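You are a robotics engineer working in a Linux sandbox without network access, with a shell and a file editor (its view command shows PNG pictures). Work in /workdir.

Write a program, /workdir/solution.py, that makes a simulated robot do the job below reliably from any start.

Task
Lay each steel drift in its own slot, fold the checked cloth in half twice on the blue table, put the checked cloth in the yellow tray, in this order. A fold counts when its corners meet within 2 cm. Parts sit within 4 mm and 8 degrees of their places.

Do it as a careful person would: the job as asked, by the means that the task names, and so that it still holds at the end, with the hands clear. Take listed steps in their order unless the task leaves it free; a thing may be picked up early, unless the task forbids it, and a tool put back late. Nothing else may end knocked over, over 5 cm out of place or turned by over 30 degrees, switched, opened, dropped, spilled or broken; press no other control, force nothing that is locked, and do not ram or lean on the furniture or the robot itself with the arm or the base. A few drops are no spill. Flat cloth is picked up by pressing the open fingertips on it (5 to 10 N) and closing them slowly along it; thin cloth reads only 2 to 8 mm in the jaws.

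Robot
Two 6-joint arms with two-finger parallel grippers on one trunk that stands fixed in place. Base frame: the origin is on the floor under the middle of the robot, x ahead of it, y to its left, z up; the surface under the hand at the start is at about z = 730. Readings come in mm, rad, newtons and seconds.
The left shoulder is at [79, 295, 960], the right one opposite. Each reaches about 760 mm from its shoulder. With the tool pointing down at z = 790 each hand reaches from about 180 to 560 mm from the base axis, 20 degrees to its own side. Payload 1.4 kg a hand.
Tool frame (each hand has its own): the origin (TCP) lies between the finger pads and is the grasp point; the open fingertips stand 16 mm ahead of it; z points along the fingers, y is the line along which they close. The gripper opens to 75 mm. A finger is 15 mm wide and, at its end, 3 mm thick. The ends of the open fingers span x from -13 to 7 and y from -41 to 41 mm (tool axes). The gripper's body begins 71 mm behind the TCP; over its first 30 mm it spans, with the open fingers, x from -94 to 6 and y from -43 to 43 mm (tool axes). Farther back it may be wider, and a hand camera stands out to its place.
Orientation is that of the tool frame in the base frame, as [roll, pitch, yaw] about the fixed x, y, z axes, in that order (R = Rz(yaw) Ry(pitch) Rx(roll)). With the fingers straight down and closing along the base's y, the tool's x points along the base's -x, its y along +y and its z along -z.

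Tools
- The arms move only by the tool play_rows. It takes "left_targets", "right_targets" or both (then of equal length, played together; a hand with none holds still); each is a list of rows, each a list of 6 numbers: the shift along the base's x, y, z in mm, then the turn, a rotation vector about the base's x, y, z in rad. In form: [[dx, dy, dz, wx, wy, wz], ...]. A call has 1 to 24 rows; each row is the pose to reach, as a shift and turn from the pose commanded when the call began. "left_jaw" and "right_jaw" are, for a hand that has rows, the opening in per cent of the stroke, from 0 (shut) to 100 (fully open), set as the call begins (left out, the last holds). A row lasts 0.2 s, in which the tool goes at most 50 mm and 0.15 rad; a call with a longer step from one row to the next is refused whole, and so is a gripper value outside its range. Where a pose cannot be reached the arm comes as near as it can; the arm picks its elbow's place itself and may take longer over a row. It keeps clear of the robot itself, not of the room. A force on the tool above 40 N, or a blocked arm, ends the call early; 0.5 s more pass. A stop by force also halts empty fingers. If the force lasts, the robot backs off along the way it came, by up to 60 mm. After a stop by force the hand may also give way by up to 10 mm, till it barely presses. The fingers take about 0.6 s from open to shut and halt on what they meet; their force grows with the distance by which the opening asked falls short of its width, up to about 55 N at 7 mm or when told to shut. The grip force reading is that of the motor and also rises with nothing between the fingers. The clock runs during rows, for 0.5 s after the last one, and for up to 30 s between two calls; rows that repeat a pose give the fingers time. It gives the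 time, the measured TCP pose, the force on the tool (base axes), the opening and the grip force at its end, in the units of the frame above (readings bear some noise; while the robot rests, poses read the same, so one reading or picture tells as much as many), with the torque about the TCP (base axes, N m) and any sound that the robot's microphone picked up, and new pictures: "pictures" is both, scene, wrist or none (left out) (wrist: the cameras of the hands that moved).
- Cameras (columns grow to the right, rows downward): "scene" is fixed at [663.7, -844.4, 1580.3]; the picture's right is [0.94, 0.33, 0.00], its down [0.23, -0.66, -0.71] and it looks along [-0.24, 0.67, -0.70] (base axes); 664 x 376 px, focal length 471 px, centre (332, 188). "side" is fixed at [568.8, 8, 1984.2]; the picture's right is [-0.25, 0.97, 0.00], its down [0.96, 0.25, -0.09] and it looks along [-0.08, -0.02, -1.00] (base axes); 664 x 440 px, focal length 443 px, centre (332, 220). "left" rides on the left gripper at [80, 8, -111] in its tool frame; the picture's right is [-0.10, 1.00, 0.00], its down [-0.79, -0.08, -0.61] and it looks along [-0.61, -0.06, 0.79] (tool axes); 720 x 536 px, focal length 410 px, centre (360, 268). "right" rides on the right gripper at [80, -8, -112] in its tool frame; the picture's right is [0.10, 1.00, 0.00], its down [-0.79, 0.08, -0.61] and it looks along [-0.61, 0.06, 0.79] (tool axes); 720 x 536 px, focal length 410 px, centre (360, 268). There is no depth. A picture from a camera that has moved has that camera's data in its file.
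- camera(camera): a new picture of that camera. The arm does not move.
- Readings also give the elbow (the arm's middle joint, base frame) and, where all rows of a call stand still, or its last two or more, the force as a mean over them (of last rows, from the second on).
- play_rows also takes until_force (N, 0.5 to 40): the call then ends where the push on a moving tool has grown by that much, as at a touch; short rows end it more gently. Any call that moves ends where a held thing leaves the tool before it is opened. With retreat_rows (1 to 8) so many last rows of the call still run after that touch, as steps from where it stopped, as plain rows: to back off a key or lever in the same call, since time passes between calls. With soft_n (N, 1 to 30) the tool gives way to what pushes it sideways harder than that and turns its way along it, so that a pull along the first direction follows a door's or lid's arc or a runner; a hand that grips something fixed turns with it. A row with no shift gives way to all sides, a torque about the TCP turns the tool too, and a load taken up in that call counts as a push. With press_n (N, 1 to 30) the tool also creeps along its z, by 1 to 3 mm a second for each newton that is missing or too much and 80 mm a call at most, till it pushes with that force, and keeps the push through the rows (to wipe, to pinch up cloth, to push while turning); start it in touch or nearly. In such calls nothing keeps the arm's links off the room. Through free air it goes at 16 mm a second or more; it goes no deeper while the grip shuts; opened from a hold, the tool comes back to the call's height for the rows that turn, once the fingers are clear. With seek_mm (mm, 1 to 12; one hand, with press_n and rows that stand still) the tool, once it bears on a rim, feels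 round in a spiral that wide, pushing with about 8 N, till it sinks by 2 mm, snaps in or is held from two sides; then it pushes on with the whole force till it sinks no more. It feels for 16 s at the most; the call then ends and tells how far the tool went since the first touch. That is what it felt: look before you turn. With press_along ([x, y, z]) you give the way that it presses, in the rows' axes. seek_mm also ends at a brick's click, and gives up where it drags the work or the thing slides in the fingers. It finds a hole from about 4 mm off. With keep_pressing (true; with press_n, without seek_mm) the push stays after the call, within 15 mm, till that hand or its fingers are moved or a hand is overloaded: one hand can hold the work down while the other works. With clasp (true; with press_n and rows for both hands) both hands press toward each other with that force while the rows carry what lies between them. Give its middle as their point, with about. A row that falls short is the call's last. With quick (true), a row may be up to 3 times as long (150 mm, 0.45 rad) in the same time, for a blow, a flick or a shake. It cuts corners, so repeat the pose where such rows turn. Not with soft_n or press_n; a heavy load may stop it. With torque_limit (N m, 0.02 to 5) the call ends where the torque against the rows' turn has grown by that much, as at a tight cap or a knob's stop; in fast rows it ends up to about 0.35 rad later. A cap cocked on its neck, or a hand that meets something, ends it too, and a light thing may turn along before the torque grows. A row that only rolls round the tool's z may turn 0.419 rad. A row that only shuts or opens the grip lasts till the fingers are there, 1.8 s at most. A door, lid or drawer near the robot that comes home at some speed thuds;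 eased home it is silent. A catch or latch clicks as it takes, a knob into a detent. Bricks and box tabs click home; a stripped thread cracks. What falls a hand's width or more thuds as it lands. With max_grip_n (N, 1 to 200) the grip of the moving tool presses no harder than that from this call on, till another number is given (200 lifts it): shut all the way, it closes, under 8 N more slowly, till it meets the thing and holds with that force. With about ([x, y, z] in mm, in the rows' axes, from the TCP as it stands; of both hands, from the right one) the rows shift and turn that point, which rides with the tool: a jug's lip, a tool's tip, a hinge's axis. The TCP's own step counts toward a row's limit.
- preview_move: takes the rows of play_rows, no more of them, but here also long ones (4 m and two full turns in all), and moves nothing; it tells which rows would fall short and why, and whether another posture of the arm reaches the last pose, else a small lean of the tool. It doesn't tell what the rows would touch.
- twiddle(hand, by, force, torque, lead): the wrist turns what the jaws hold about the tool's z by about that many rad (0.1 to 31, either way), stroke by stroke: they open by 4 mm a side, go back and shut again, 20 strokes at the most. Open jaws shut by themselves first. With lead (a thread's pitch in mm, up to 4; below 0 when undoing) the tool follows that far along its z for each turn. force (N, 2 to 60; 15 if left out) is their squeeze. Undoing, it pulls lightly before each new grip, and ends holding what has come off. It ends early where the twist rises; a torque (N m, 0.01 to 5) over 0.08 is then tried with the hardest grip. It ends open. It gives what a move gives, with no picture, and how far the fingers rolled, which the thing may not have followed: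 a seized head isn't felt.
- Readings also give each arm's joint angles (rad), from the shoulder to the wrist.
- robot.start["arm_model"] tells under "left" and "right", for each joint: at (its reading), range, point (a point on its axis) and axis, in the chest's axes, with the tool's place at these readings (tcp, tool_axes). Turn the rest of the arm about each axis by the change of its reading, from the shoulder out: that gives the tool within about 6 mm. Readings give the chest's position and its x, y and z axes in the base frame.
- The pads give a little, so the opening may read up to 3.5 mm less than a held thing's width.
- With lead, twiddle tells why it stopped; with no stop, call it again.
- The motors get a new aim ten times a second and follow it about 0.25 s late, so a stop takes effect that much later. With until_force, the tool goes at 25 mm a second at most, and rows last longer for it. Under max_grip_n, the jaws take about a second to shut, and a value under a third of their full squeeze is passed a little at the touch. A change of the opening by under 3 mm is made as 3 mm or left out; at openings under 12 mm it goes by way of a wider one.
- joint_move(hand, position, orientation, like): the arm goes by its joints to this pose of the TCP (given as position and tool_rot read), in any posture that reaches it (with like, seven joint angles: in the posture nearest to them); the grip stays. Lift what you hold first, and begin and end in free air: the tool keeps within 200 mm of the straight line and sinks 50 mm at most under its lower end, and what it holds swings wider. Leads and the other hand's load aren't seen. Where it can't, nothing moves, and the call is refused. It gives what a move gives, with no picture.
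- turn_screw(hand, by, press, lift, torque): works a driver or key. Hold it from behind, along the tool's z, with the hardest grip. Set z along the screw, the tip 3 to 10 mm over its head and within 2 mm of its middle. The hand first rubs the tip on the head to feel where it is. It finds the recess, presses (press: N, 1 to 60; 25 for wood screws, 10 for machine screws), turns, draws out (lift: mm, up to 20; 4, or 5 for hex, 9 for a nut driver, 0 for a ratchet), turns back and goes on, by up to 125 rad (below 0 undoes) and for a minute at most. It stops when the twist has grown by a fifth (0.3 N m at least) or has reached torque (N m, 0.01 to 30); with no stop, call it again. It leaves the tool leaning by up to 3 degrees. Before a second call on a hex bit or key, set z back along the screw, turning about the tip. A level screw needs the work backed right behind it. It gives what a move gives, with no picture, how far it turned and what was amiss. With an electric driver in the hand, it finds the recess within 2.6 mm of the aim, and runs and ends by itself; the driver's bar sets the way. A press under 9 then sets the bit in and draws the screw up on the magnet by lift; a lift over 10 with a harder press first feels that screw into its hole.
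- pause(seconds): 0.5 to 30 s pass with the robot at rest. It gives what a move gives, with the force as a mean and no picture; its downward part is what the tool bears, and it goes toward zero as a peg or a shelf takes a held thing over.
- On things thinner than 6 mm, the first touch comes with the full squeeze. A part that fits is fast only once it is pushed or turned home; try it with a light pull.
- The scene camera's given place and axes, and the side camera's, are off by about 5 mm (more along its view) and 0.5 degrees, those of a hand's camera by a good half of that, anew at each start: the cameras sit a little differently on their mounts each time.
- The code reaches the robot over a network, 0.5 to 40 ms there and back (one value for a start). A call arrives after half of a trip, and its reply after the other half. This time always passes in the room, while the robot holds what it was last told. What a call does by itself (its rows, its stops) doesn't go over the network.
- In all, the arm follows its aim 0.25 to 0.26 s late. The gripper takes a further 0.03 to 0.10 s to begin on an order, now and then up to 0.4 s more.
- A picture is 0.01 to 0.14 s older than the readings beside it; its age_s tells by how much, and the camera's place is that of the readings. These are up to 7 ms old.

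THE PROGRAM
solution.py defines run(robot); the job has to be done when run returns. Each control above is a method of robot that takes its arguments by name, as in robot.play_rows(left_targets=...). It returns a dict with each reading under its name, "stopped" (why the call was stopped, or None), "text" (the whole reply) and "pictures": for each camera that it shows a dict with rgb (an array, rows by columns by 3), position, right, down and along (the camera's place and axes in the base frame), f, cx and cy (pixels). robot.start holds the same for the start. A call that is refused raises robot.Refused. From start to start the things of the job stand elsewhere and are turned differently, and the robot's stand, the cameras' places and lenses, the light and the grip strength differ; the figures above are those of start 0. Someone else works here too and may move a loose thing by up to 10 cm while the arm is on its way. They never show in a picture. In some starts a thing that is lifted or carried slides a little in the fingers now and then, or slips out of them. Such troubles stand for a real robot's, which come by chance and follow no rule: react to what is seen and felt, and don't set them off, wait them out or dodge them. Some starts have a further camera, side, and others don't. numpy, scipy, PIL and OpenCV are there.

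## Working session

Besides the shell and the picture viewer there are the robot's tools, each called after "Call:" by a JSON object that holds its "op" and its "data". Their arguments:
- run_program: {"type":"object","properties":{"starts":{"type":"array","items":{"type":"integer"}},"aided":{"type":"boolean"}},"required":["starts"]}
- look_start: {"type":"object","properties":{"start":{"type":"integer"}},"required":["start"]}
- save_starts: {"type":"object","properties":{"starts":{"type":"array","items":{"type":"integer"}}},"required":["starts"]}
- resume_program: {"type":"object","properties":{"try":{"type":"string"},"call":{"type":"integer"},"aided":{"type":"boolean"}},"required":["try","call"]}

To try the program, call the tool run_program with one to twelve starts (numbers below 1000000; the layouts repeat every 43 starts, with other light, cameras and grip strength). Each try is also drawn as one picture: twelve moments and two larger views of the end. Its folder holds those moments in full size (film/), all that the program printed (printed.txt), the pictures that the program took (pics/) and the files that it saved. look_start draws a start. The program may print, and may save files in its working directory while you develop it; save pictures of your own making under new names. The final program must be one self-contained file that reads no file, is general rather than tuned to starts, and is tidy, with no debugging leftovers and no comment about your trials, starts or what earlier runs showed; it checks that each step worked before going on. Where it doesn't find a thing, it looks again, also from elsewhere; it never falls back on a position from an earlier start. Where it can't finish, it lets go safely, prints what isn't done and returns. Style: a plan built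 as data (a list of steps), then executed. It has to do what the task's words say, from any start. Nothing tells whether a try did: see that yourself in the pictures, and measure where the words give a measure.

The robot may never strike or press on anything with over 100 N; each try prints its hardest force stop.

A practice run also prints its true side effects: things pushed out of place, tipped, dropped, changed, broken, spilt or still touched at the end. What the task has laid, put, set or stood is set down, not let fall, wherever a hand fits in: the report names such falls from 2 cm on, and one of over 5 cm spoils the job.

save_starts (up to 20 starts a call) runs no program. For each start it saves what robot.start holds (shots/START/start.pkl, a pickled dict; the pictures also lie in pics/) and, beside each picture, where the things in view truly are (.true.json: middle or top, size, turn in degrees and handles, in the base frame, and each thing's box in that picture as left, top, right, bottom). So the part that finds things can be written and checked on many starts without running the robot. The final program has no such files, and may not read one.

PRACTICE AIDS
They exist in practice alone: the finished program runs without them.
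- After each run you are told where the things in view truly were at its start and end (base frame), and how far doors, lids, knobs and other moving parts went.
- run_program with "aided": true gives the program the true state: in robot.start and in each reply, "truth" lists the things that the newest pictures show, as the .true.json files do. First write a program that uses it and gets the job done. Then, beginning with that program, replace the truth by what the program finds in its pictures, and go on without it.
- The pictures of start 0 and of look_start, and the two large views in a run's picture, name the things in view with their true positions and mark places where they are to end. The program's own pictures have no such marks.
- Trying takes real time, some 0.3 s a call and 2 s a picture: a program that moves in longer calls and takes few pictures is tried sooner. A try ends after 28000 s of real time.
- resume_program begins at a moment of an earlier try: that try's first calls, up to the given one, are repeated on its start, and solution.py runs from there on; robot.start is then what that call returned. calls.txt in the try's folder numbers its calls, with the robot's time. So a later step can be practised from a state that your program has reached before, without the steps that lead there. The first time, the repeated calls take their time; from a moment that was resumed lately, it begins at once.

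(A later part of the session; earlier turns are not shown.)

```bash
cd /workdir && cat src/60_cloth.py src/65_fold.py src/90_plan.py
```

```text
# ---------------------------------------------------------------- the cloth

CLOTH = 317.0
TRAY, TRAY_RIM, TRAY_FLOOR = 222.0, 30.0, 4.0


def plan_colours(table, view, z=TABLE + 1):
    """The picture as a plan view, in log colours measured from those of the bare table, and where it shows anything."""
    points = PLAN_VIEW + np.float32([0, 0, z - TABLE])
    colours, shown = sample(view.log, view.project(points)), view.shows(points)
    shown &= view.pose.p[2] - z > 0.4 * norm(points - view.pose.p)
    bare = shown & (table.weight > 0)
    usual = np.percentile(warmth(colours[bare]), 50) if bare.any() else 0
    bare &= warmth(colours) <= usual + 0.3
    colours = colours - np.median(colours[bare if bare.any() else shown], 0)
    return np.moveaxis(colours * shown[..., None], 2, 0), shown & (colours.max(2) > -0.55)


def largest(mask, worth):
    count, labels = cv2.connectedComponents(mask.astype(np.uint8))
    sums = np.bincount(labels.ravel(), (worth * mask).ravel(), count)
    return (labels == sums.argmax()) & (sums.max() > 0)


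def cloth_marks(table, view, z=TABLE + 1):
    """Where a picture shows cloth colours, where red checks, and where anything but the dark hands."""
    (red, green, blue), shown = plan_colours(table, view, z)
    checks = red - green > 0.38
    bright = cv2.morphologyEx((2 * red - 2 * green + blue > 0.36).astype(np.uint8), cv2.MORPH_OPEN, disk(1))
    mask = cv2.morphologyEx((bright | checks) & table.holds(PLAN_VIEW, -5), cv2.MORPH_CLOSE, disk(5))
    mask = cv2.morphologyEx(mask, cv2.MORPH_OPEN, disk(2))
    return mask > 0, checks, shown


def cloth_mask(table, *views, z=TABLE + 1):
    """The ground that the cloth covers: some picture shows cloth there, and none shows anything else."""
    cloth, checks, shown = np.moveaxis([cloth_marks(table, view, z) for view in views], 1, 0)
    mask = cloth.any(0) & ~(shown & ~cloth).any(0)
    return largest(cv2.morphologyEx(mask.astype(np.uint8), cv2.MORPH_OPEN, disk(3)), checks.any(0))


def outline_of(mask):
    contours = cv2.findContours(mask.astype(np.uint8), cv2.RETR_EXTERNAL, cv2.CHAIN_APPROX_NONE)[0]
    return point_of(max(contours, key=len)[:, 0])


def four_corners(outline):
    """Corners of a four-sided outline: near right, far right, far left, near left."""
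    box = cv2.boxPoints(cv2.minAreaRect(outline.astype(np.float32))).astype(float)
    box = box[np.argsort(np.arctan2(*(box - box.mean(0)).T[::-1]))]
    box = np.roll(box, -unit(np.roll(box, -1, 0) - box)[:, 0].argmax(), 0)
    lines = []
    for a, b in zip(box, np.roll(box, -1, 0)):
        along = unit(b - a)
        out = np.array([along[1], -along[0]])
        t, depth = (outline - a) @ along / norm(b - a), (a - outline) @ out
        side = np.vstack([outline[(abs(t - 0.5) < 0.4) & (depth < 35)], a, b])
        vx, vy, x, y = cv2.fitLine(side.astype(np.float32), cv2.DIST_HUBER, 0, 0.01, 0.01).ravel()
        lines.append([-vy, vx, vx * y - vy * x])
    lines = np.array(lines)
    corners = np.array([np.linalg.lstsq(lines[[i - 1, i], :2], lines[[i - 1, i], 2], rcond=None)[0] for i in range(4)])
    return corners if norm(corners - box).max() < 50 else box


Patch = namedtuple("Patch", "centre yaw size filling")


def patch_of(mask):
    """The rectangle that a mask shows, or None; its yaw is within 45 degrees of straight ahead."""
    if mask.sum() * CELL ** 2 < 5000:
        return None
    c = four_corners(outline_of(mask))
    ahead, left = (c[1] - c[0] + c[2] - c[3]) / 2, (c[3] - c[0] + c[2] - c[1]) / 2
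    yaw = heading(unit(ahead) * norm(ahead) + [left[1], -left[0]])
    return Patch(c.mean(0), yaw, np.array([norm(ahead), norm(left)]), mask.sum() * CELL ** 2 / norm(ahead) / norm(left))


def resembles(patch, size, within):
    return bool(patch) and abs(patch.size - size).max() < within and patch.filling > 0.9


def plan_points(patch, points):
    return flat_pose(at(patch.centre, 0), patch.yaw)(np.c_[points, np.zeros(len(points))])[:, :2]


def gap_to(patch, points):
    """How far the nearest of these points lies outside the rectangle."""
    local = (np.asarray(points)[:, :2] - patch.centre) @ rot(UP * patch.yaw)[:2, :2]
    return (abs(local) - patch.size / 2).max(1).min()


def rim_of(patch):
    corners = np.array([[-1, -1], [1, -1], [1, 1], [-1, 1], [-1, -1]]) * patch.size / 2
    return plan_points(patch, np.vstack([np.linspace(a, b, 20) for a, b in zip(corners, corners[1:])]))


def tray_in(table, scene, *views):
    """The square that fits the yellow in these pictures best, or None. The scene counts least: furniture may hide the tray."""
    votes = 0.0
    for view in (scene,) + views:
        (_, green, blue), shown = plan_colours(table, view, TABLE + TRAY_RIM)
        yellow = cv2.morphologyEx((green - blue > 0.55).astype(np.uint8), cv2.MORPH_CLOSE, disk(3)) > 0
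        votes = votes + np.where(yellow, *([0.5, -0.1] if view is scene else [1, -1])) * shown * table.holds(PLAN_VIEW, -20)
    offsets, fits = np.dstack(np.meshgrid(*[np.arange(-450, 450, CELL)] * 2)), []
    for yaw in np.arange(-0.78, 0.78, 0.02):
        points = table.near_corner + [290, 200] + offsets @ rot(UP * yaw)[:2, :2].T
        score = cv2.blur(sample(np.float32(votes), cell_of(points)), (round(TRAY / CELL),) * 2)
        fits.append(Patch(points.reshape(-1, 2)[score.argmax()], yaw, np.array([TRAY, TRAY]), score.max()))
    tray = max(fits, key=lambda fit: fit.filling)
    return tray if tray.filling > 0.05 else None


# ---------------------------------------------------------------- folding

INSET, GAP, ROOM = 22.0, 9.0, 25.0
STRIP_YAW = -1.3
OPEN, STRIP, PACKET = np.array([[1, 1], [0.5, 1], [0.5, 0.5]]) * CLOTH

# How a hem is taken: its thickness, the hands' opening and tilt, their push on the table and the first squeeze, and the
# right jaw's reading with every layer in it. How it is laid: at what height, how far short of the far hem, with what
# allowance across the fold's way, and where it is patted flat.
Hem = namedtuple("Hem", "thick span tilt force squeeze full low short skew pats", defaults=[None] * 5)
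SINGLE_HEM = Hem(thick=1, span=60, tilt=0.0, force=9, squeeze=7, full=1.0, low=3, short=42.5, skew=-5, pats=())
DOUBLE_HEM = Hem(thick=3, span=62, tilt=0.47, force=8, squeeze=60, full=5.3, low=7, short=49.5, skew=0, pats=(18, 33))
LAST_FOLD = Hem(thick=7, span=50, tilt=0.0, force=7, squeeze=60)


class Track(namedtuple("Track", "start way tilt", defaults=[0.0])):
    """A line on the table, along which the fingers close; they are swung across it by tilt."""

    def point(self, along, aside=0.0):
        return self.start + along * toward(self.way) + aside * toward(self.way + np.pi / 2)

    def moved(self, along, aside=0.0, turn=0.0):
        return Track(self.point(along, aside), self.way + turn, self.tilt)

    def under(self, arm):
        """The track moved so as to start at this arm's fingertips."""
        return self._replace(start=arm.pose(TIP)[:2])

    def hand(self, arm, along, height, lean=0.0, swing=0.0, level=False):
        """The pose with the fingertips over this point, swung along the track by lean and away from the shoulder
        by swing; if level, only across the track."""
        yaw = wrap(self.way + np.pi / 2 + 0.6 * arm.side, np.pi) - 0.6 * arm.side
        tip = at(self.point(along), TABLE + height + 6 * np.sin(self.tilt))
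        away = yaw if level else heading(tip - arm.points[0])
        R = (rot(at(toward(away - np.pi / 2), 0) * swing) @ rot(at(toward(self.way - np.pi / 2), 0) * lean)
             @ hand_pose(UP, yaw, self.tilt).R)
        dip = 0 if level else abs(R[2, 1]) * arm.opening / 2
        return Pose(tip + UP * dip - R @ TIP, R)


def side_track(patch, turn, tilt=0.0):
    """The track that enters a patch at the middle of a side, heading this many quarter turns left of its yaw."""
    return Track(patch.centre, patch.yaw + turn * np.pi / 2, tilt).moved(-patch.size[turn % 2] / 2)


def under_hands(tracks):
    return {arm: track.under(arm) for arm, track in tracks.items()}


class Laundry:
    """The cloth and the tray."""

    def __init__(self, rig, bench):
        self.rig, self.bench = rig, bench
        self.tray = self.cloth = None

    @property
    def front(self):
        """How near the robot a hem may lie."""
        return max(self.rig.table.near_corner[0] + 40, 290)

    # ---- looking

    def views(self, *looks):
        """The scene, and a look by each of these arms at its spot."""
        rig, views = self.rig, []
        for arm, spot in looks:
            views.append(rig.look_at(arm, at(spot, TABLE), FAR_FOCUS))
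            rig.park(arm)
        rig.park(*rig.arms)
        scene = rig.scene()
        rig.table.add(scene)
        return [scene] + [view for view in views if view]

    def find(self, *sizes):
        """The cloth; the hands look as well unless the scene shows it in about one of these sizes."""
        table = self.rig.table
        cloth = patch_of(cloth_mask(table, *self.views()))
        if not any(resembles(cloth, size, 25) for size in sizes):
            centre = cloth.centre if cloth else table.near_corner + [230, 450]
            looks = [(arm, [max(centre[0] - 90, 330), centre[1] + 70 * arm.side]) for arm in self.rig.arms]
            cloth = patch_of(cloth_mask(table, *self.views(*looks)))
        if not cloth:
            raise Trouble("the cloth is not to be seen")
        dbg('cloth', *cloth)
        return cloth

    def find_tray(self):
        table = self.rig.table
        tray = tray_in(table, *self.views())
        for guess in ([250, 130], [130, 130], [370, 130]):
            spot = tray.centre if tray else table.near_corner + guess
            tray = tray_in(table, *self.views((self.rig.right, spot - [35, 0])))
            dbg('tray', *(tray or ()))
            if tray and norm(tray.centre - spot) < 25:
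                self.tray = tray
                return
        raise Trouble("the tray is not to be seen")

    def votes(self, view):
        """A plan view that is 1 where the picture shows cloth, and -1 where it shows anything else."""
        cloth, _, shown = cloth_marks(self.rig.table, view, TABLE + 2)
        return (shown * (2.0 * cloth - 1)).astype(np.float32)

    @staticmethod
    def corner(votes, track, side, depth=75):
        """The track moved so as to enter square to the hem, inset from the corner that the votes show
        on its left (side 1) or right; None if they show no such corner."""
        along, aside = np.meshgrid(np.arange(depth, -50, -1.0), np.arange(-110, 50.0), indexing="ij")
        fits = []
        for turn in np.arange(-0.3, 0.31, 0.015):
            frame = track.moved(0, side * INSET, turn)
            grid = sample(votes, cell_of(frame.point(along[..., None], side * aside[..., None])))
            errors = np.maximum(grid, 0).sum() - grid.cumsum(0).cumsum(1) + 0.7 * np.hypot(along, aside)
            best = np.unravel_index(errors.argmin(), errors.shape)
            fits.append((errors[best], frame.moved(along[best] - 0.5, side * (aside[best] + 0.5 - INSET))))
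        errors, found = min(fits, key=lambda fit: fit[0])
        dbg('corner', errors, found.start - track.start, found.way - track.way)
        return found if errors < 900 else None

    def far_hem(self, far, width, depth):
        """The track that enters the far hem at its middle, as the hands see it: each its own corner, if it can."""
        self.rig.stay(self.rig.arms, 1, pictures="wrist")
        votes, ends = [self.votes(arm.view(self.rig.pictures[arm.name])) for arm in self.rig.arms], []
        for side, own, other in ((-1, *votes), (1, *votes[::-1])):
            guess = far.moved(0, side * (width / 2 - INSET))
            ends.append((self.corner(np.where(own == 0, other / 2, own), guess, side, depth) or guess).start)
        found = Track(np.mean(ends, 0), heading(ends[0] - ends[1]) + np.pi / 2, far.tilt)
        dbg('bottom', (found.start - far.start) @ rot(UP * far.way)[:2, :2] * -1, found.way - far.way, norm(ends[0] - ends[1]))
        return found

    def left_behind(self, arm, track):
        """How much of the ground where a lifted hem lay still shows cloth."""
        votes = self.votes(arm.view(self.rig.pictures[arm.name]))
        along, aside = np.meshgrid(np.arange(-26, -9.0), np.arange(-25, 26.0))
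        return sample(np.maximum(votes, 0), cell_of(track.point(along[..., None], aside[..., None]))).mean()

    # ---- moving along tracks

    def poses(self, tracks, along, height, lean=0.0, level=False):
        """Each hand on its track, swung as little as its reach asks."""
        poses = {}
        for arm, track in tracks.items():
            choices = (track.hand(arm, along, height, lean, swing, level)
                       for swing in sorted(np.arange(-6, 17) / 20, key=abs))
            poses[arm] = next((pose for pose in choices if self.rig.reaches(arm, pose)), None)
            if poses[arm] is None:
                raise Trouble(f"the cloth is out of the {arm.name} arm's reach")
        return poses

    def follow(self, stops, **options):
        return self.rig.move({arm: [stop[arm] for stop in stops] for arm in stops[0]}, **options)

    def go(self, tracks, *rows, pace=15, **options):
        return self.follow([self.poses(tracks, *row) for row in rows], pace=pace, **options)

    # ---- sliding

    def room(self, cloth):
        """How far the patch keeps off the board and the tray, up to as much as it needs."""
        board = Patch(self.bench.board.p[:2], self.bench.board.yaw, BOARD_SIZE, 1.0)
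        return min(gap_to(cloth, rim_of(board)), gap_to(cloth, rim_of(self.tray)), ROOM)

    def with_room(self, cloth):
        """The patch moved sideways as far as that takes."""
        choices = [cloth._replace(centre=cloth.centre + [0, shift]) for shift in np.arange(-120.0, 121, 4)]
        return max(choices, key=lambda choice: self.room(choice) - 0.1 * norm(choice.centre - cloth.centre))

    def drag(self, steps, height, force, level=False):
        """Set the fingertips on the cloth, draw them through these tracks and lift them straight off."""
        rig = self.rig
        rig.press(self.poses(steps[0], 0, height, 0, level), -force * UP)
        self.follow([self.poses(step, 0, height, 0, level) for step in steps[1:]], pace=10, hold=2, force=-force * UP)
        here = under_hands(steps[-1])
        rig.press(self.poses(here, 0, height, 0, level), -force * UP)
        self.go(here, (0, height + 18, 0, level), (0, 90, 0, level))

    def slide(self, cloth, goal, yaw, lead=0.0):
        """Slide the cloth under the tips of both hands, which stand lead ahead of its middle."""
        steps = []
        far, near = self.rig.arms[::-1 if yaw >= 0 else 1]
        for t in np.linspace(0, 1, 7):
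            there = cloth._replace(centre=cloth.centre + (goal - cloth.centre) * [np.sin(t * np.pi / 2), t],
                                   yaw=cloth.yaw + (yaw - cloth.yaw) * t)
            there = self.with_room(there) if t else there
            across = Track(there.centre, there.yaw).moved(lead)
            steps.append({near: across._replace(tilt=0.23 * abs(there.yaw)).moved(0, near.side * (110 + 3 * t)),
                          far: across.moved(0, far.side * (110 + 3 * t), far.side * np.pi / 2)})
        dbg('slide to', there.centre, there.yaw)
        self.go(steps[0], (0, 70), (0, 25), pace=25, jaw=0, max_grip_n=10)
        self.rig.settle(self.poses(steps[0], 0, 15), 2, 1)
        self.drag(steps, 3, 3)

    def twist(self, packet, goal, turn, floor=0.0):
        """Slide and turn the folded cloth under the right hand's open fingers."""
        arm = self.rig.right
        steps = [{arm: Track(packet.centre + (goal - packet.centre) * t, np.pi / 2 + 0.45 + turn * (t - 0.5))}
                 for t in np.linspace(0, 1, 7)]
        self.rig.travel(arm, self.poses(steps[0], 0, 70, 0, True)[arm], jaw=STROKE)
        self.go(steps[0], (0, floor + 30, 0, True), (0, floor + 10, 0, True), hold=1)
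        self.drag(steps, floor + 5, 2.5, True)

    def square_up(self, cloth, anyway):
        """Bring the open cloth between the board and the tray, its hem square to the robot."""
        for turn in range(3):
            goal = self.with_room(Patch(np.array([self.front + CLOTH / 2 + 15, cloth.centre[1]]), 0.0, OPEN, 1.0))
            ahead, aside = cloth.centre - goal.centre
            free = self.room(cloth) > self.room(goal) - 15
            if free and abs(cloth.yaw) < 0.07 and abs(aside) < 14 and ahead > -25 and (turn or not anyway):
                break
            self.slide(cloth, goal.centre, 0.0, -np.clip(ahead, 0, 60))
            cloth = self.find(OPEN)
        return cloth

    def turn_strip(self, strip):
        """Turn the once folded cloth till its right end faces the robot."""
        place = np.array([self.front + 165, 20])
        for _ in range(3):
            if strip.size[0] > strip.size[1]:
                if abs(strip.yaw - np.pi / 2 - STRIP_YAW) < 0.15 and strip.centre[0] > place[0] - 18:
                    break
                strip = strip._replace(yaw=strip.yaw - np.pi / 2, size=strip.size[::-1])
            self.slide(strip, place, STRIP_YAW)
            truth('fold1', self.rig)
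            strip = self.find(STRIP[::-1])
        return strip

    # ---- folding

    def scoop(self, tracks, hem):
        """Take the hem where each track starts: one finger scrapes along the table while the other holds the cloth
        down. Returns the tracks, starting at the closed fingers."""
        rig, arms, span = self.rig, list(tracks), hem.span
        middle, height, lean = span / 2 - GAP, 1 + hem.thick / 2, hem.thick / span
        goals, above = (self.poses(tracks, middle, height + rise, lean, True) for rise in (0, 12))
        self.go(tracks, (middle, height + 30, lean, True), (middle, height + 12, lean, True), pace=20, hold=1, jaw=span)
        rig.settle(above, 1.5, 2)
        for rows in (5, 8, 8):
            if not rig.press(goals, -hem.force * UP, rows=rows):
                break
        rig.stay(arms, 12 if hem.squeeze < 8 else 6, jaw=0, max_grip_n=hem.squeeze)
        rig.press({arm: Pose(at(arm.pose.p, goal.p[2]), goal.R) for arm, goal in goals.items()}, -UP)
        rig.stay(arms, 3)
        rig.stay(arms, 3, jaw=0, max_grip_n=60)
        held = under_hands(tracks)
        self.go(held, (2, 25, lean), (8, 60, lean), pace=12, hold=1, pictures="wrist")
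        return held

    def take_corners(self, near, width, hem):
        """Lift the near corners. Returns what scoop does, or None if they are not both in the hands."""
        rig = self.rig
        tracks = {arm: near.moved(0, arm.side * (width / 2 - INSET)) for arm in rig.arms}
        for arm, pose in self.poses(tracks, 0, 70, 0.0, True).items():
            rig.travel(arm, pose, jaw=hem.span, max_grip_n=200)
        seen = [self.corner(self.votes(rig.look(arm)), track, arm.side) for arm, track in tracks.items()]
        if not all(seen) or abs(norm(seen[0].start - seen[1].start) + 2 * INSET - width) > 15:
            dbg('T no corners')
            return None
        held = self.scoop({arm: near._replace(start=track.start) for arm, track in zip(rig.arms, seen)}, hem)
        behind = max(self.left_behind(arm, track) for arm, track in held.items())
        dbg('T scoop', 'jaws', *[arm.opening for arm in rig.arms], 'behind', behind)
        truth('lifted', rig)
        if rig.left.opening > 1 and rig.right.opening > hem.full and behind < 0.15:
            return held
        self.go(held, (0, 30), (-10, 14), pace=12, hold=1)
        rig.stay(rig.arms, 5, jaw=hem.span)
        self.go(held, (-15, 35), (-10, 90))
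        truth('fold1', rig)
        return None

    def carry_over(self, near, width, hem, held):
        """Carry the lifted corners to just above the far ones. Returns the tracks that start there."""
        rig = self.rig
        left, right = (held[arm].start for arm in rig.arms)
        half, near = norm(left - right) / 2 + 2, near._replace(start=(left + right) / 2)

        def over(far):
            slant = hem.skew * half * 2 / CLOTH
            return {arm: far.moved(hem.short - arm.side * slant, hem.skew - arm.side * half) for arm in rig.arms}

        back = min((max(self.front - 30, 290) - min(left[0], right[0])) / np.cos(near.way), 15)
        self.go({arm: near.moved(0, arm.side * half) for arm in rig.arms}, (back / 2, 100), (back, 150), hold=1)
        truth('high', rig)
        far = self.far_hem(near.moved(back + 189, 0, np.pi), width, 60)
        self.go(over(far), (125, 108), (92, 95), (58, 80), hold=1)
        truth('spread', rig)
        for pull in (0, 5, 9):
            if min(arm.opening for arm in rig.arms) < 1:
                raise Trouble("the cloth has slipped out of the fingers")
            far = self.far_hem(far, width, 40)
            bed = over(far)
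            self.go(bed, (28 - pull, 55), (15 - pull, 40), (6 - pull, 27), (1, hem.low + 9, -0.1), pace=12, hold=1)
            rig.settle(self.poses(bed, 1, hem.low + 9, -0.1), 1.5, 2)
            truth('landed', rig)
            before, far = far, self.far_hem(far, width, 35)
            dragged = (before.start - far.start) @ toward(far.way)
            if pull == 9 or dragged < 11:
                return bed
            dbg('T dragged', dragged)
            self.go(bed, (10, 40))
            self.go(over(far), (28, 55), (50, 80), hold=1)

    def lay_hem(self, bed, hem):
        """Let the hem unroll while the near finger pins the cloth down, and pat it flat."""
        rig, low = self.rig, hem.low
        self.go(bed, (0, low, -0.1))
        rig.press(self.poses(bed, -2, low, -0.1), -4 * UP, rows=2)
        truth('pinned', rig)
        rig.press(self.poses(bed, -2 - hem.span / 2, low + 3, -0.1), -4 * UP, rows=2, jaw=hem.span)
        rig.stay(rig.arms, 3)
        truth('opened', rig)
        here = under_hands(bed)
        rig.press(self.poses(here, 0, low, -0.1), -UP, rows=2)
        rows = [(0, low + 12, -0.1)]
        for ahead in hem.pats:
            rows += [(2 - ahead, low + 14, -0.1)] + [(-ahead, low - 2, -0.1)] * 3 + [(-ahead, low + 14, -0.1)]
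        self.go(here, *rows, (rows[-1][0] - 20, low + 25), (rows[-1][0] - 20, 80), pace=12)

    def fold(self, cloth, width, hem):
        """Lay the near corners on the far ones. False if they were not taken, and the cloth is as it was."""
        near = side_track(cloth, 0, hem.tilt)
        held = self.take_corners(near, width, hem)
        if held:
            self.lay_hem(self.carry_over(near, width, hem, held), hem)
        return bool(held)

    def check(self, size):
        """The cloth, which must now have about this size."""
        cloth = self.find(size)
        if abs(np.sort(cloth.size) - np.sort(size)).max() > 50:
            raise Trouble("the cloth does not lie folded in half")
        return cloth

    def first_fold(self):
        for again in (False, True, False, True, False):
            if self.fold(self.square_up(self.find(OPEN), again), CLOTH, SINGLE_HEM):
                truth('fold1', self.rig)
                self.cloth = self.check(STRIP)
                return
        raise Trouble("the cloth's hem cannot be taken up")

    def second_fold(self):
        for full in (DOUBLE_HEM.full, DOUBLE_HEM.full, 3.0, 3.0, 3.0):
            strip = self.turn_strip(self.cloth)
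            if self.fold(strip, strip.size[1], DOUBLE_HEM._replace(full=full)):
                truth('fold2', self.rig)
                self.cloth = self.check(PACKET)
                return
            self.cloth = self.find(STRIP[::-1])
        raise Trouble("the folded cloth's end cannot be taken up")

    # ---- putting away

    def turn_packet(self):
        """Slide the folded cloth round till its last fold faces the tray."""
        self.find_tray()
        goal = [np.clip(self.tray.centre[0], self.front + 90, 440), self.tray.centre[1] + TRAY / 2 + 135 + CLOTH / 4]
        self.twist(self.cloth, np.array(goal), np.pi / 2 - self.cloth.yaw)
        truth('fold2', self.rig)
        self.cloth = self.check(PACKET)

    def take_fold(self, packet, least):
        """Slip one finger under the fold that faces the tray, and lift the fold if the jaws read more than least."""
        rig, arm, track = self.rig, self.rig.right, side_track(packet, 1)
        way, lean, span = {arm: track}, 0.96, LAST_FOLD.span
        ahead, rise = span / 2 * np.cos(lean), (span / 2 + 3) * np.sin(lean)

        def lower_tip():
            return min(arm.pose([TIP + [0, side * (span / 2 + 2.4), 0] for side in (-1, 1)]), key=lambda tip: tip[2])

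        rig.travel(arm, self.poses(way, -25, 90, 0.3, True)[arm], jaw=span, max_grip_n=200)
        self.go(way, (ahead - 25, rise + 35, lean, True), (ahead - 22, rise + 8, lean, True), hold=1)
        rig.settle(self.poses(way, ahead - 22, rise + 8, lean, True), 1.5, 2)
        rig.press(self.poses(way, ahead - 22, rise, lean, True), -2 * UP)
        level = lower_tip()[2] + 1.3
        self.go(way, (ahead - 16, rise + 2, lean, True), hold=1)
        for along in (-9, -2, 5, 12, 19):
            tip = lower_tip()
            step = toward(track.way) * ((track.point(along) - tip[:2]) @ toward(track.way))
            rig.play({arm: [arm.aim.shifted(at(step, 0.8 * (level - tip[2])))] * 2}, until_force=12)
        rig.press(self.poses(under_hands(way), 4 - ahead, 6, lean, True), -2 * UP, jaw=0, max_grip_n=60)
        rig.stay([arm], 3)
        truth('shut', rig)
        way = under_hands(way)
        if arm.opening <= least:
            rig.stay([arm], 3, jaw=16)
            self.go(way, (-25, 12, lean, True), (-45, 25, lean, True), (-45, 70, 0.8, True), pace=12)
            return False
        self.go(way, (0, 25, lean, True), (-5, 65, 0.8, True), pace=12, hold=1)
        truth('lifted', rig)
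        return arm.opening > 1

    def pinch_fold(self, packet, least):
        """Take a fold that lies too flat for a finger to get under it."""
        arm = self.rig.right
        way = {arm: side_track(packet, 1)}
        self.rig.travel(arm, self.poses(way, 0, 80, 0.0, True)[arm], jaw=LAST_FOLD.span, max_grip_n=200)
        self.scoop(way, LAST_FOLD)
        truth('lifted', self.rig)
        return arm.opening > least

    def lay_in_tray(self):
        """Draw the held cloth over the rim, lay it down and let go."""
        arm = self.rig.right
        bed = Track(self.tray.centre, self.tray.yaw + np.pi / 2).moved(-55)
        swung = self.poses({arm: bed}, 0, 22, 0.1)[arm].R[:2, 2] @ toward(bed.way + np.pi / 2)
        bed, rim = {arm: bed.moved(0, -60 * swung)}, TRAY / 2 + 55
        self.go(bed, (rim + 50, 75, 0.7), (rim - 25, 80, 0.7))
        self.go(bed, (60, 62, 0.45), (10, 35, 0.2), (0, 22, 0.1), pace=12, hold=1)
        truth('laid', self.rig)
        self.rig.stay([arm], 5, jaw=28)
        self.go(bed, (-6, 42, 0.05), (-8, 70), (0, 120), pace=12)

    def put_away(self):
        arm = self.rig.right
        for take, least in [(self.take_fold, 2.0)] * 2 + [(self.take_fold, 1.0), (self.pinch_fold, 1.0)] * 2:
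            if gap_to(self.tray, [self.cloth.centre]) < 0:
                self.twist(self.cloth, self.tray.centre, 0.0, TRAY_FLOOR)
            elif take(self.cloth, least):
                self.lay_in_tray()
            view = self.rig.look_at(arm, at(self.tray.centre - [35, 0], TABLE), FAR_FOCUS)
            seen = view and patch_of(cloth_mask(self.rig.table, view, z=TABLE + 14))
            dbg('T seen', *(seen or ()), 'off', (seen.centre - self.tray.centre) if seen else None)
            self.cloth = seen if seen and gap_to(self.tray, [seen.centre]) < 0 else self.find(PACKET)
            truth('end', self.rig)
            if gap_to(self.tray, [self.cloth.centre]) < 40 - TRAY / 2:
                return
        raise Trouble("the cloth will not go into the tray")


# ---------------------------------------------------------------- the job

def plan_for(rig):
    """The steps of the job: what each achieves, what does it, and with what."""
    bench = Workbench(rig)
    laundry = Laundry(rig, bench)
    return [
        ("locate the hands on the table", calibrate, rig),
        ("find the board with the slots", bench.find_board),
        *[(f"lay the {drift.name} drift if it lies handy", bench.lay, drift, False) for drift in DRIFTS[::-1]],
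        *[(f"see the {drift.name} drift into its slot", bench.lay, drift, True) for drift in DRIFTS[::-1]],
        ("find the tray", laundry.find_tray),
        ("fold the cloth once", laundry.first_fold),
        ("fold the cloth again", laundry.second_fold),
        ("turn the folded cloth to the tray", laundry.turn_packet),
        ("put the cloth in the tray", laundry.put_away),
        ("take the hands clear", rig.park, *rig.arms),
    ]


def give_up(rig):
    """Set down whatever the hands hold and take them clear, as far as that can be done."""
    for action, arm in itertools.product((rig.put_down, rig.park), rig.arms):
        try:
            action(arm)
        except (Trouble, rig.robot.Refused) as error:
            print(f"The {arm.name} hand stays where it is: {error}.")


def run(robot):
    rig = Rig(robot)
    plan = plan_for(rig)
    for index, (aim, action, *arguments) in enumerate(plan):
        try:
            action(*arguments)
            dbg('step', index, aim)
        except Exception as error:
            dbg('T FAILED', repr(error), traceback.format_exc())
            print(f"Could not {aim}: {error}.")
            give_up(rig)
            print("Not done:", "; ".join(step[0] for step in plan[index:]))
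            return
    print("The drifts lie in their slots, and the folded cloth lies in the tray.")
```

```bash
cd /workdir && cat src/30_arm.py src/40_survey.py
```

```text
# ---------------------------------------------------------------- the arms

STROKE = 75.0
TIP = np.array([0.0, 0.0, 16.0])
FINGER = np.array([[-49.3, 1.89, -34.87], [-5.2, -0.4, 15.4], [5.42, 0.43, 15.76], [6.21, 2.39, 15.83],
                   [6.49, 7.14, -11.96], [7.23, 23.52, -52.97], [4.9, 23.6, -61.3]])
HAND = np.array([[x, y, z] for y in (-1, 1) for x, y, z in (
    (0, 42 * y, 16), (5, 55 * y, -58), (-94, 46 * y, -71), (-94, 46 * y, -110), (100, 32 * y, -100),
    (100, 32 * y, -135), (-85, 38 * y, -200), (-5, 38 * y, -200))])
JOINTS = [0, 1, 3, 4, 5, 6]
JOINT_PLAY = np.array([0.003, 0.011, 0.006, 0.004, 0.004, 0.004])
WIGGLE = np.array([0.5, 1.2, -1.2, 0.7, 0.7, 0.7])
JOINT_STIFFNESS = np.array([75.0, 75.0, 75.0, 15.0, 15.0, 15.0]) * 1000


def hand_pose(p, yaw=0.0, tilt=0.0):
    """Fingers down, closing across the heading yaw, their tips swung along it by tilt."""
    return Pose(p, rot(UP * yaw) @ rot([0, -tilt, 0]) @ np.diag([-1.0, 1.0, -1.0]))


def tips_at(p, yaw=0.0, tilt=0.0):
    pose = hand_pose(p, yaw, tilt)
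    return pose.shifted(-pose.R @ TIP)


PARKED = {"left": hand_pose([250, 340, 930]), "right": hand_pose([205, -275, 930], 1.35)}


def finger(side, opening):
    return (FINGER + [0, opening / 2, 0]) * [1, side, 1]


def cross_matrix(v):
    return np.array([[0, -v[2], v[1]], [v[2], 0, -v[0]], [-v[1], v[0], 0]])


class Arm:
    """One arm. Its poses are true ones, in the table's frame: the readings are corrected
    by a model of the joints' errors that is learnt from the hand camera's pictures."""

    def __init__(self, name, start):
        self.name, self.side = name, 1 if name == "left" else -1
        model = start["arm_model"][name]
        chest = Pose(start["chest position"], np.array(start["chest axes"]).T)
        self.rest, self.limits = np.array(model["at"])[JOINTS], np.array(model["range"])[JOINTS].T
        self.points, self.axes = chest(model["point"])[JOINTS], unit(np.array(model["axis"])[JOINTS] @ chest.R.T)
        u, _, vt = np.linalg.svd(np.array(model["tool_axes"]).T)
        self.tool = chest * Pose(model["tcp"], u @ vt)
        self.fixes, self.finger_fits, self.load = [], [], 0.0
        self.learn()
        self.parked = self.joints_for(PARKED[name], 0.15)
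        self.take(start)
        self.aim, self.aim_known = self.read, True
        self.drawn_mount = self.mount = self.read.inv() * View(start["pictures"][name]).pose

    def take(self, reply):
        self.read = Pose(reply[self.name + "_position"],
                         Rotation.from_euler("xyz", reply[self.name + "_tool_rot"]).as_matrix())
        self.q = self.solve(self.read, np.array(reply[self.name + "_joint angles"])[JOINTS])[0]
        self.opening = reply[self.name + "_gripper_width"]
        self.force = np.array(reply[self.name + "_ft_force"])

    def forward(self, q):
        """The tool's pose as it would be read, and its Jacobian."""
        link, points, axes = Pose(np.zeros(3), np.eye(3)), [], []
        for point, axis, angle in zip(self.points, self.axes, q - self.rest):
            points.append(link(point))
            axes.append(link.R @ axis)
            turn = rot(axis * angle)
            link = link * Pose(point - turn @ point, turn)
        tool = link * self.tool
        return tool, np.vstack([np.cross(axes, tool.p - points).T, np.transpose(axes)])

    def solve(self, pose, q, correct=False):
        scale = np.array([1, 1, 1, 200, 200, 200])
        for _ in range(25):
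            tool, jac = self.forward(q)
            miss = (tool.moved(self.error(q)) if correct else tool).step_to(pose) * scale
            if norm(miss) < 0.03:
                break
            jac = jac * scale[:, None]
            step = np.linalg.solve(jac.T @ jac + 30 * np.eye(6), jac.T @ miss)
            q = q + step * min(1, 0.5 / abs(step).max())
            q[2] = max(q[2], 0.1)
        return q, norm(miss)

    def joints_for(self, pose, bend=0.3):
        """Joint readings that truly give this pose, or None if it is out of reach."""
        swing = heading(pose.p - self.points[0])
        twist = wrap(swing - heading(pose.R[:, 1]) + np.pi / 2)
        guess = np.array([-self.side * swing, 0.7, 1.3, 1.1, np.pi / 2, -self.side * twist])
        q, miss = self.solve(pose, guess, True)
        inside = (q > self.limits[0] + 0.05).all() and (q < self.limits[1] - 0.05).all()
        return q if miss < 1 and inside and q[2] > bend and self.gap_to_body(q) > min(20 + 45 * bend, 34) else None

    def gap_to_body(self, q):
        """How far camera and gripper keep off the arm's own foot and the beam that it stands on."""
        points = [[ahead, across, back] for across in (-38, 38) for ahead, back in ((0, 10), (0, -50), (0, -110), (-66, -66))]
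        x, y, z = self.forward(q)[0](points + [[80, 8 * self.side, -111]]).T
        beam = np.hypot(np.maximum(x - 160, 0), np.maximum(abs(z - 815) - 20, 0))
        foot = np.hypot(x - self.points[0][0], y - self.points[0][1]) - 65 + np.maximum(z - 1000, 0)
        return min(beam.min(), foot.min())

    def bend(self, q, force):
        """How much farther the soft joints must be told to go for the tool to push with this force."""
        return self.forward(q)[1][:3].T @ (force + UP * self.load) / JOINT_STIFFNESS

    def error_terms(self, q):
        """Unit causes of error: those that hold everywhere, and those near this posture only."""
        tool, jac = self.forward(q)
        frame = np.eye(6)
        frame[:3, 3:] = -cross_matrix(tool.p - [500, 0, TABLE])
        growth = np.r_[tool.p - [500, 0, TABLE], 0, 0, 0][:, None]
        return np.hstack([0.04 * jac, 0.04 * jac * jac[2] / 500, frame * [12, 12, 3, 0.006, 0.006, 0.012],
                          0.01 * growth, np.kron(np.diag([2, 0.006]), tool.R)]), 0.003 * jac

    @staticmethod
    def nearness(a, b):
        return np.exp(-((a[:, None] - b[None]) ** 2).sum(2) / 0.6)

    def learn(self):
        """Fit the errors to the pictures so far, as a Gaussian process."""
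        fixes = self.fixes[:8] + self.fixes[8:][-24:]
        self.known = np.array([q for q, _, _ in fixes]).reshape(-1, 6)
        self.wide, self.near = np.zeros((0, 25)), np.zeros((0, 6))
        errors, noise = np.zeros((len(fixes), 6)), np.zeros((6 * len(fixes),) * 2)
        for i, (q, camera, covariance) in enumerate(fixes):
            wide, near = self.error_terms(q)
            self.wide, self.near = np.vstack([self.wide, wide]), np.vstack([self.near, near])
            tool = camera * self.mount.inv()
            errors[i] = self.forward(q)[0].step_to(tool)
            lever = np.eye(6)
            lever[:3, 3:] = -cross_matrix(tool.p - camera.p)
            noise[6 * i:6 * i + 6, 6 * i:6 * i + 6] = (4 * lever @ covariance @ lever.T
                                                       + np.diag([0.4] * 3 + [0.0015] * 3) ** 2)
        local = np.kron(self.nearness(self.known, self.known), np.ones((6, 6))) * (self.near @ self.near.T)
        self.weights = np.linalg.solve(self.wide @ self.wide.T + local + noise, errors.ravel())

    def error(self, q):
        wide, near = self.error_terms(q)
        local = np.repeat(self.nearness(q[None], self.known)[0], 6) * self.weights
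        return wide @ (self.wide.T @ self.weights) + near @ (self.near.T @ local)

    @property
    def pose(self):
        return self.read.moved(self.error(self.q))

    def view(self, picture):
        """This hand's picture, with the gripper marked as hidden."""
        view = View(picture).seen_from(self.mount)
        for side in (-1, 1):
            fill(view.hidden, view.project(np.vstack([finger(side, self.opening),
                                                      [[-45, side * (self.opening / 2 + 30), -62]]])))
        fill(view.hidden, view.project([[x, y, z] for x, z in ((7, -66), (-60, -37), (7, -100))
                                        for y in (-75, 75)]))
        view.hidden = cv2.dilate(view.hidden, disk(4))
        return view.seen_from(self.pose * self.mount)

    def find_mount(self, view):
        """Find how the camera sits on the hand, from the outline of the open fingers."""
        edges, polarity = [], []
        for side in (-1, 1):
            corners = finger(side, self.opening)
            for a, b, count in zip(corners, corners[1:], (4, 1, 1, 3, 4)):
                edges += list(pieces(a, b, norm(b - a) / count))
                polarity += [-side] * count
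        edges = np.array(edges)

        def mount(x):
            return self.drawn_mount * Pose(x[:3], rot(x[3:]))

        step, _, _, found = fit_edges(view, lambda x: (edges, np.array(polarity)),
                                      lambda x, e: view.seen_from(mount(x)).project(e),
                                      [2.5, 2.5, 6] + [0.005] * 3)
        if np.percentile(found, 25) > 0.4:
            self.finger_fits.append(step)
            self.mount = mount(np.median(self.finger_fits, axis=0))


class Rig:
    """The robot: moves its arms in true coordinates and takes located pictures."""

    def __init__(self, robot):
        self.robot = robot
        self.left, self.right = self.arms = [Arm(name, robot.start) for name in ("left", "right")]
        self.table, self.pictures = None, {}

    def play(self, paths, jaw=None, **options):
        """Play poses (as read) for each arm, leaving out any that it falls short of. Returns why it stopped, or None."""
        count = max(len(path) for path in paths.values())
        queue = [{arm: path[min(i, len(path) - 1)] for arm, path in paths.items()} for i in range(count)]
        skip = 1
        while queue:
            steps = {arm: arm.aim.step_to(pose) for arm, pose in queue[0].items()}
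            longest = max(max(norm(step[:3]) / 48, norm(step[3:]) / 0.145) for step in steps.values())
            parts = int(longest / (3 if options.get("quick") else 1)) + 1
            rows = [{arm: arm.aim.moved(step * k / parts) for arm, step in steps.items()} for k in range(1, parts)]
            bridge = len(rows)
            rows = (rows + queue)[:24]
            call = {}
            for arm in paths:
                call[arm.name + "_targets"] = [arm.aim.step_to(row[arm]).tolist() for row in rows]
                arm.aim = rows[-1][arm]
                if jaw is not None:
                    call[arm.name + "_jaw"] = float(np.clip(100 * jaw / STROKE, 0, 100))
            reply = self.robot.play_rows(**call, **options)
            self.pictures = reply["pictures"]
            short = re.search(r"out of reach.*?row (\d+)", reply["text"])
            for arm in self.arms:
                arm.take(reply)
                if reply["stopped"] or short:
                    arm.aim, arm.aim_known = arm.read if arm in paths else arm.aim, False
            if reply["stopped"]:
                return reply["stopped"]
            queue = queue[max((int(short[1]) if short else len(rows)) - bridge, skip):]
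            skip = 2 * skip if short else 1
        return None

    def move(self, goals, pace=35.0, hold=0, force=0.0, **options):
        """Take each arm through its list of true poses, all in step, at pace mm a row, pushing with force."""
        stops = {}
        for arm, poses in goals.items():
            joints = [arm.joints_for(pose, 0.15) for pose in poses]
            if any(q is None for q in joints):
                raise Trouble(f"a pose is out of the {arm.name} arm's reach")
            stops[arm] = [arm.solve(arm.aim, arm.q)[0]]
            lag = stops[arm][0] - arm.q - arm.bend(arm.q, force)
            for before, q in zip([arm.q] + joints, joints):
                way = np.sign(q - before)
                keep = (abs(q - before) < 0.0015) | ((abs(q - before) < 0.05) & (lag * way > JOINT_PLAY))
                lag = np.where(keep, lag, way * JOINT_PLAY)
                stops[arm].append(q + lag + arm.bend(q, force))
        paths = {arm: [] for arm in goals}
        for leg in range(len(stops[arm]) - 1):
            def between(arm, t):
                return arm.forward(stops[arm][leg] * (1 - t) + stops[arm][leg + 1] * t)[0]

            count = 1
            for arm in goals:
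                poses = [between(arm, t) for t in np.linspace(0, 1, 5)]
                steps = np.array([a.step_to(b) for a, b in zip(poses, poses[1:])])
                count = max(count, 4 * norm(steps[:, :3]).max() / pace, 4 * norm(steps[:, 3:]).max() / max(0.13, pace / 380))
            for arm in goals:
                paths[arm] += [between(arm, t) for t in np.linspace(0, 1, int(np.ceil(count)) + 1)[1:]]
        return self.play({arm: path + path[-1:] * hold for arm, path in paths.items()}, **options)

    def press(self, goals, force, rows=4, **options):
        """Push at these poses with this force: a vector, or one for each arm."""
        paths, forces = {}, force if isinstance(force, dict) else dict.fromkeys(goals, force)
        for arm, pose in goals.items():
            force = forces[arm]
            q = arm.joints_for(pose, 0.15)
            if q is None:
                raise Trouble(f"a pose is out of the {arm.name} arm's reach")
            friction = JOINT_PLAY * np.clip((arm.bend(q, force) - arm.bend(q, 0)) / 0.01, -1, 1)
            start, end = arm.solve(arm.aim, arm.q)[0], q + arm.bend(q, force) + friction
            paths[arm] = [arm.forward(start + (end - start) * t)[0] for t in np.arange(1, rows + 1) / rows]
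        return self.play({arm: path + path[-1:] for arm, path in paths.items()}, **options)

    def overhang(self, pose):
        """How far the hand at this pose is too near the far wall and the left one."""
        return np.maximum(pose(HAND)[:, :2].max(0) - self.table.far_corner + [22, 18], 0)

    def reaches(self, arm, *poses, bend=0.55, slack=0):
        """Whether these poses are in reach and off the walls; half shut fingers leave some slack at the left one."""
        return all((self.overhang(pose) <= [0, slack]).all() and arm.joints_for(pose, bend) is not None for pose in poses)

    def way(self, arm, start, a, goal):
        """Poses from start (joints a) to goal that keep the fingers near the straight line and the hand off the walls."""
        b = arm.joints_for(goal, 0.15)
        if b is None:
            raise Trouble(f"a pose is out of the {arm.name} arm's reach")
        poses = []
        for t in np.linspace(0, 1, int(max(norm(goal.p - start.p) / 60, abs(b - a).max() / 0.35)) + 2)[1:-1]:
            q = a + (b - a) * t
            swung = arm.forward(q)[0].moved(arm.error(q))
            straight = Pose(start.p + (goal.p - start.p) * t, swung.R)
            choices = [straight, Pose(at(swung.p, straight.p[2]), swung.R)]
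            choices += [straight.shifted([out, 0, 0]) for out in (20, 40, 60, 90)]
            choices = [pose.shifted(-at(self.overhang(pose), 0)) for pose in choices]
            poses += [pose for pose in choices if arm.joints_for(pose, 0.2) is not None][:1]
        return poses + [goal], b

    def travel(self, arm, *stops, **options):
        poses, q = [arm.pose], arm.q
        for stop in stops:
            leg, q = self.way(arm, poses[-1], q, stop)
            poses += leg
        return self.move({arm: poses[1:]}, **options)

    def settle(self, goals, within=1.0, tries=3):
        """Work against the joints' friction till each arm is at its goal."""
        for _ in range(tries):
            misses = {arm: arm.pose.step_to(goal) for arm, goal in goals.items()}
            off = {arm: [goals[arm]] for arm, miss in misses.items()
                   if norm(miss[:3]) > within or norm(miss[3:]) > 0.01 * within}
            if not off:
                return
            self.move(off, hold=1)

    def stay(self, arms, rows, **options):
        return self.play({arm: [arm.aim] * rows for arm in arms}, **options)

    def find_aim(self, *arms):
        """A stop leaves an arm commanded to some pose near its reading: come to that from both sides to learn it."""
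        arms, readings = [arm for arm in arms if not arm.aim_known], []
        for way in (0.03, -0.03) * bool(arms):
            self.play({arm: [arm.forward(arm.solve(arm.aim, arm.q)[0] + way * WIGGLE)[0]] * 2 + [arm.aim] * 3 for arm in arms})
            readings.append([arm.q for arm in arms])
        for arm, joints in zip(arms, zip(*readings)):
            dbg('aim', arm.name, arm.aim.step_to(arm.forward(np.mean(joints, 0))[0]) * DEG)
            arm.aim, arm.aim_known = arm.forward(np.mean(joints, 0))[0], True

    def put_down(self, arm):
        """Lower whatever this hand holds till it rests, let go and rise."""
        if 1 < arm.opening < 25:
            depth = max(arm.pose(TIP)[2] - TABLE - 2, 1)
            self.play({arm: [arm.aim.shifted(-UP * down) for down in np.linspace(0, depth, int(depth / 10) + 2)[1:]]},
                      until_force=12)
            arm.load = 0.0
            self.stay([arm], 4, jaw=35)
            self.play({arm: [arm.aim.shifted(UP * rise) for rise in (15, 35, 60)]})

    def park(self, *arms):
        self.move({arm: [PARKED[arm.name].moved(arm.error(arm.parked))] for arm in arms})
        self.find_aim(*arms)

    def scene(self):
        view = View(self.robot.camera(camera="scene")["pictures"]["scene"])
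        return view.seen_from(self.table.eye) if self.table else view

    def snap(self, arm):
        self.stay([arm], 1, pictures="wrist")
        return arm.view(self.pictures[arm.name])

    def look(self, arm):
        """A picture of this hand's camera, located against the table where that shows."""
        view = self.snap(arm)
        if arm.opening > 70 and len(arm.finger_fits) < 5:
            arm.find_mount(view)
            view = arm.view(self.pictures[arm.name])
        return self.place(arm, arm.q, view)

    def look_at(self, arm, target, focus, yaws=(0.0, -0.5, 0.5, -1.0, 1.0)):
        """Look with the target at the point focus of the tool's frame. None if no such pose is in reach."""
        for tilts in ((0.1, 0.0, 0.2, -0.1), (0.3, -0.2, 0.4, -0.3, 0.5)):
            for yaw in yaws:
                for tilt in tilts:
                    pose = hand_pose(target, yaw, tilt)
                    pose = pose.shifted(-pose.R @ focus)
                    if self.reaches(arm, pose):
                        self.travel(arm, pose, jaw=STROKE)
                        self.find_aim(arm)
                        return self.look(arm)
        return None

    def place(self, arm, q, view):
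        rough = len(arm.fixes) < 3
        fix = self.table.locate(view, [30] * 3 + [0.08] * 3 if rough else [6] * 3 + [0.02] * 3)
        if rough and fix and fix.agreement < 0.9:
            fix = self.table.locate(view.seen_from(fix.pose), [30] * 3 + [0.08] * 3)
        view.fix = fix if fix and fix.agreement > 0.82 else None
        if view.fix:
            arm.fixes.append((q, fix.pose, fix.covariance))
            arm.learn()
            view.pose = arm.forward(q)[0].moved(arm.error(q)) * arm.mount
        return view


# ---------------------------------------------------------------- getting to know the arms

def calibrate(rig):
    """Map the table, then let both hands look at it from several sides to learn their true poses."""
    rig.park(*rig.arms)
    scene = rig.scene()
    table = rig.table = Table(scene)
    near, middle = table.near_corner[0], table.far_corner[1] - TABLE_SIZE[1] / 2
    looks = {rig.left: [(500, 250, 900, 0.0, 0.2), (near + 90, middle + 230, 880, 0.0, 0.0),
                        (near + 170, middle + 400, 880, -0.9, 0.0), (near + 190, middle + 130, 880, 0.9, 0.0),
                        (560, 200, 820, -0.3, 0.4)],
             rig.right: [(500, -250, 900, 0.0, 0.2), (400, 0, 880, 0.9, 0.0), (380, -230, 860, 1.8, 0.0),
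                         (560, -130, 820, 0.3, 0.4)]}
    taken = []
    for arm, places in looks.items():
        for *p, yaw, tilt in places:
            pose = hand_pose(p, yaw, tilt)
            if arm.joints_for(pose) is not None:
                rig.move({arm: [pose]}, jaw=STROKE)
                taken.append((arm, arm.q, rig.look(arm)))
        rig.park(arm)
    for _ in range(3):
        tilt = sum((view.fix.scene_tilt for _, _, view in taken if view.fix), np.eye(2, 3) / 0.01 ** 2)
        shift = at(-np.mean([arm.error(q) for arm, q, _ in taken], 0), 0)
        scene.pose = scene.pose.moved(np.r_[shift, 2 * np.linalg.solve(tilt[:, :2], tilt[:, 2]), 0])
        rig.table = Table(scene)
        for arm in rig.arms:
            arm.fixes = []
        for arm, q, view in sorted(taken, key=lambda look: look[2].fix is None):
            view.pose = view.pose.shifted(shift)
            if not view.fix and arm.fixes:
                view.pose = arm.forward(q)[0].moved(arm.error(q)) * arm.mount
            rig.place(arm, q, view)
    for arm in rig.arms:
        if len(arm.fixes) < 2:
            raise Trouble(f"the {arm.name} hand's camera cannot find the table")
```

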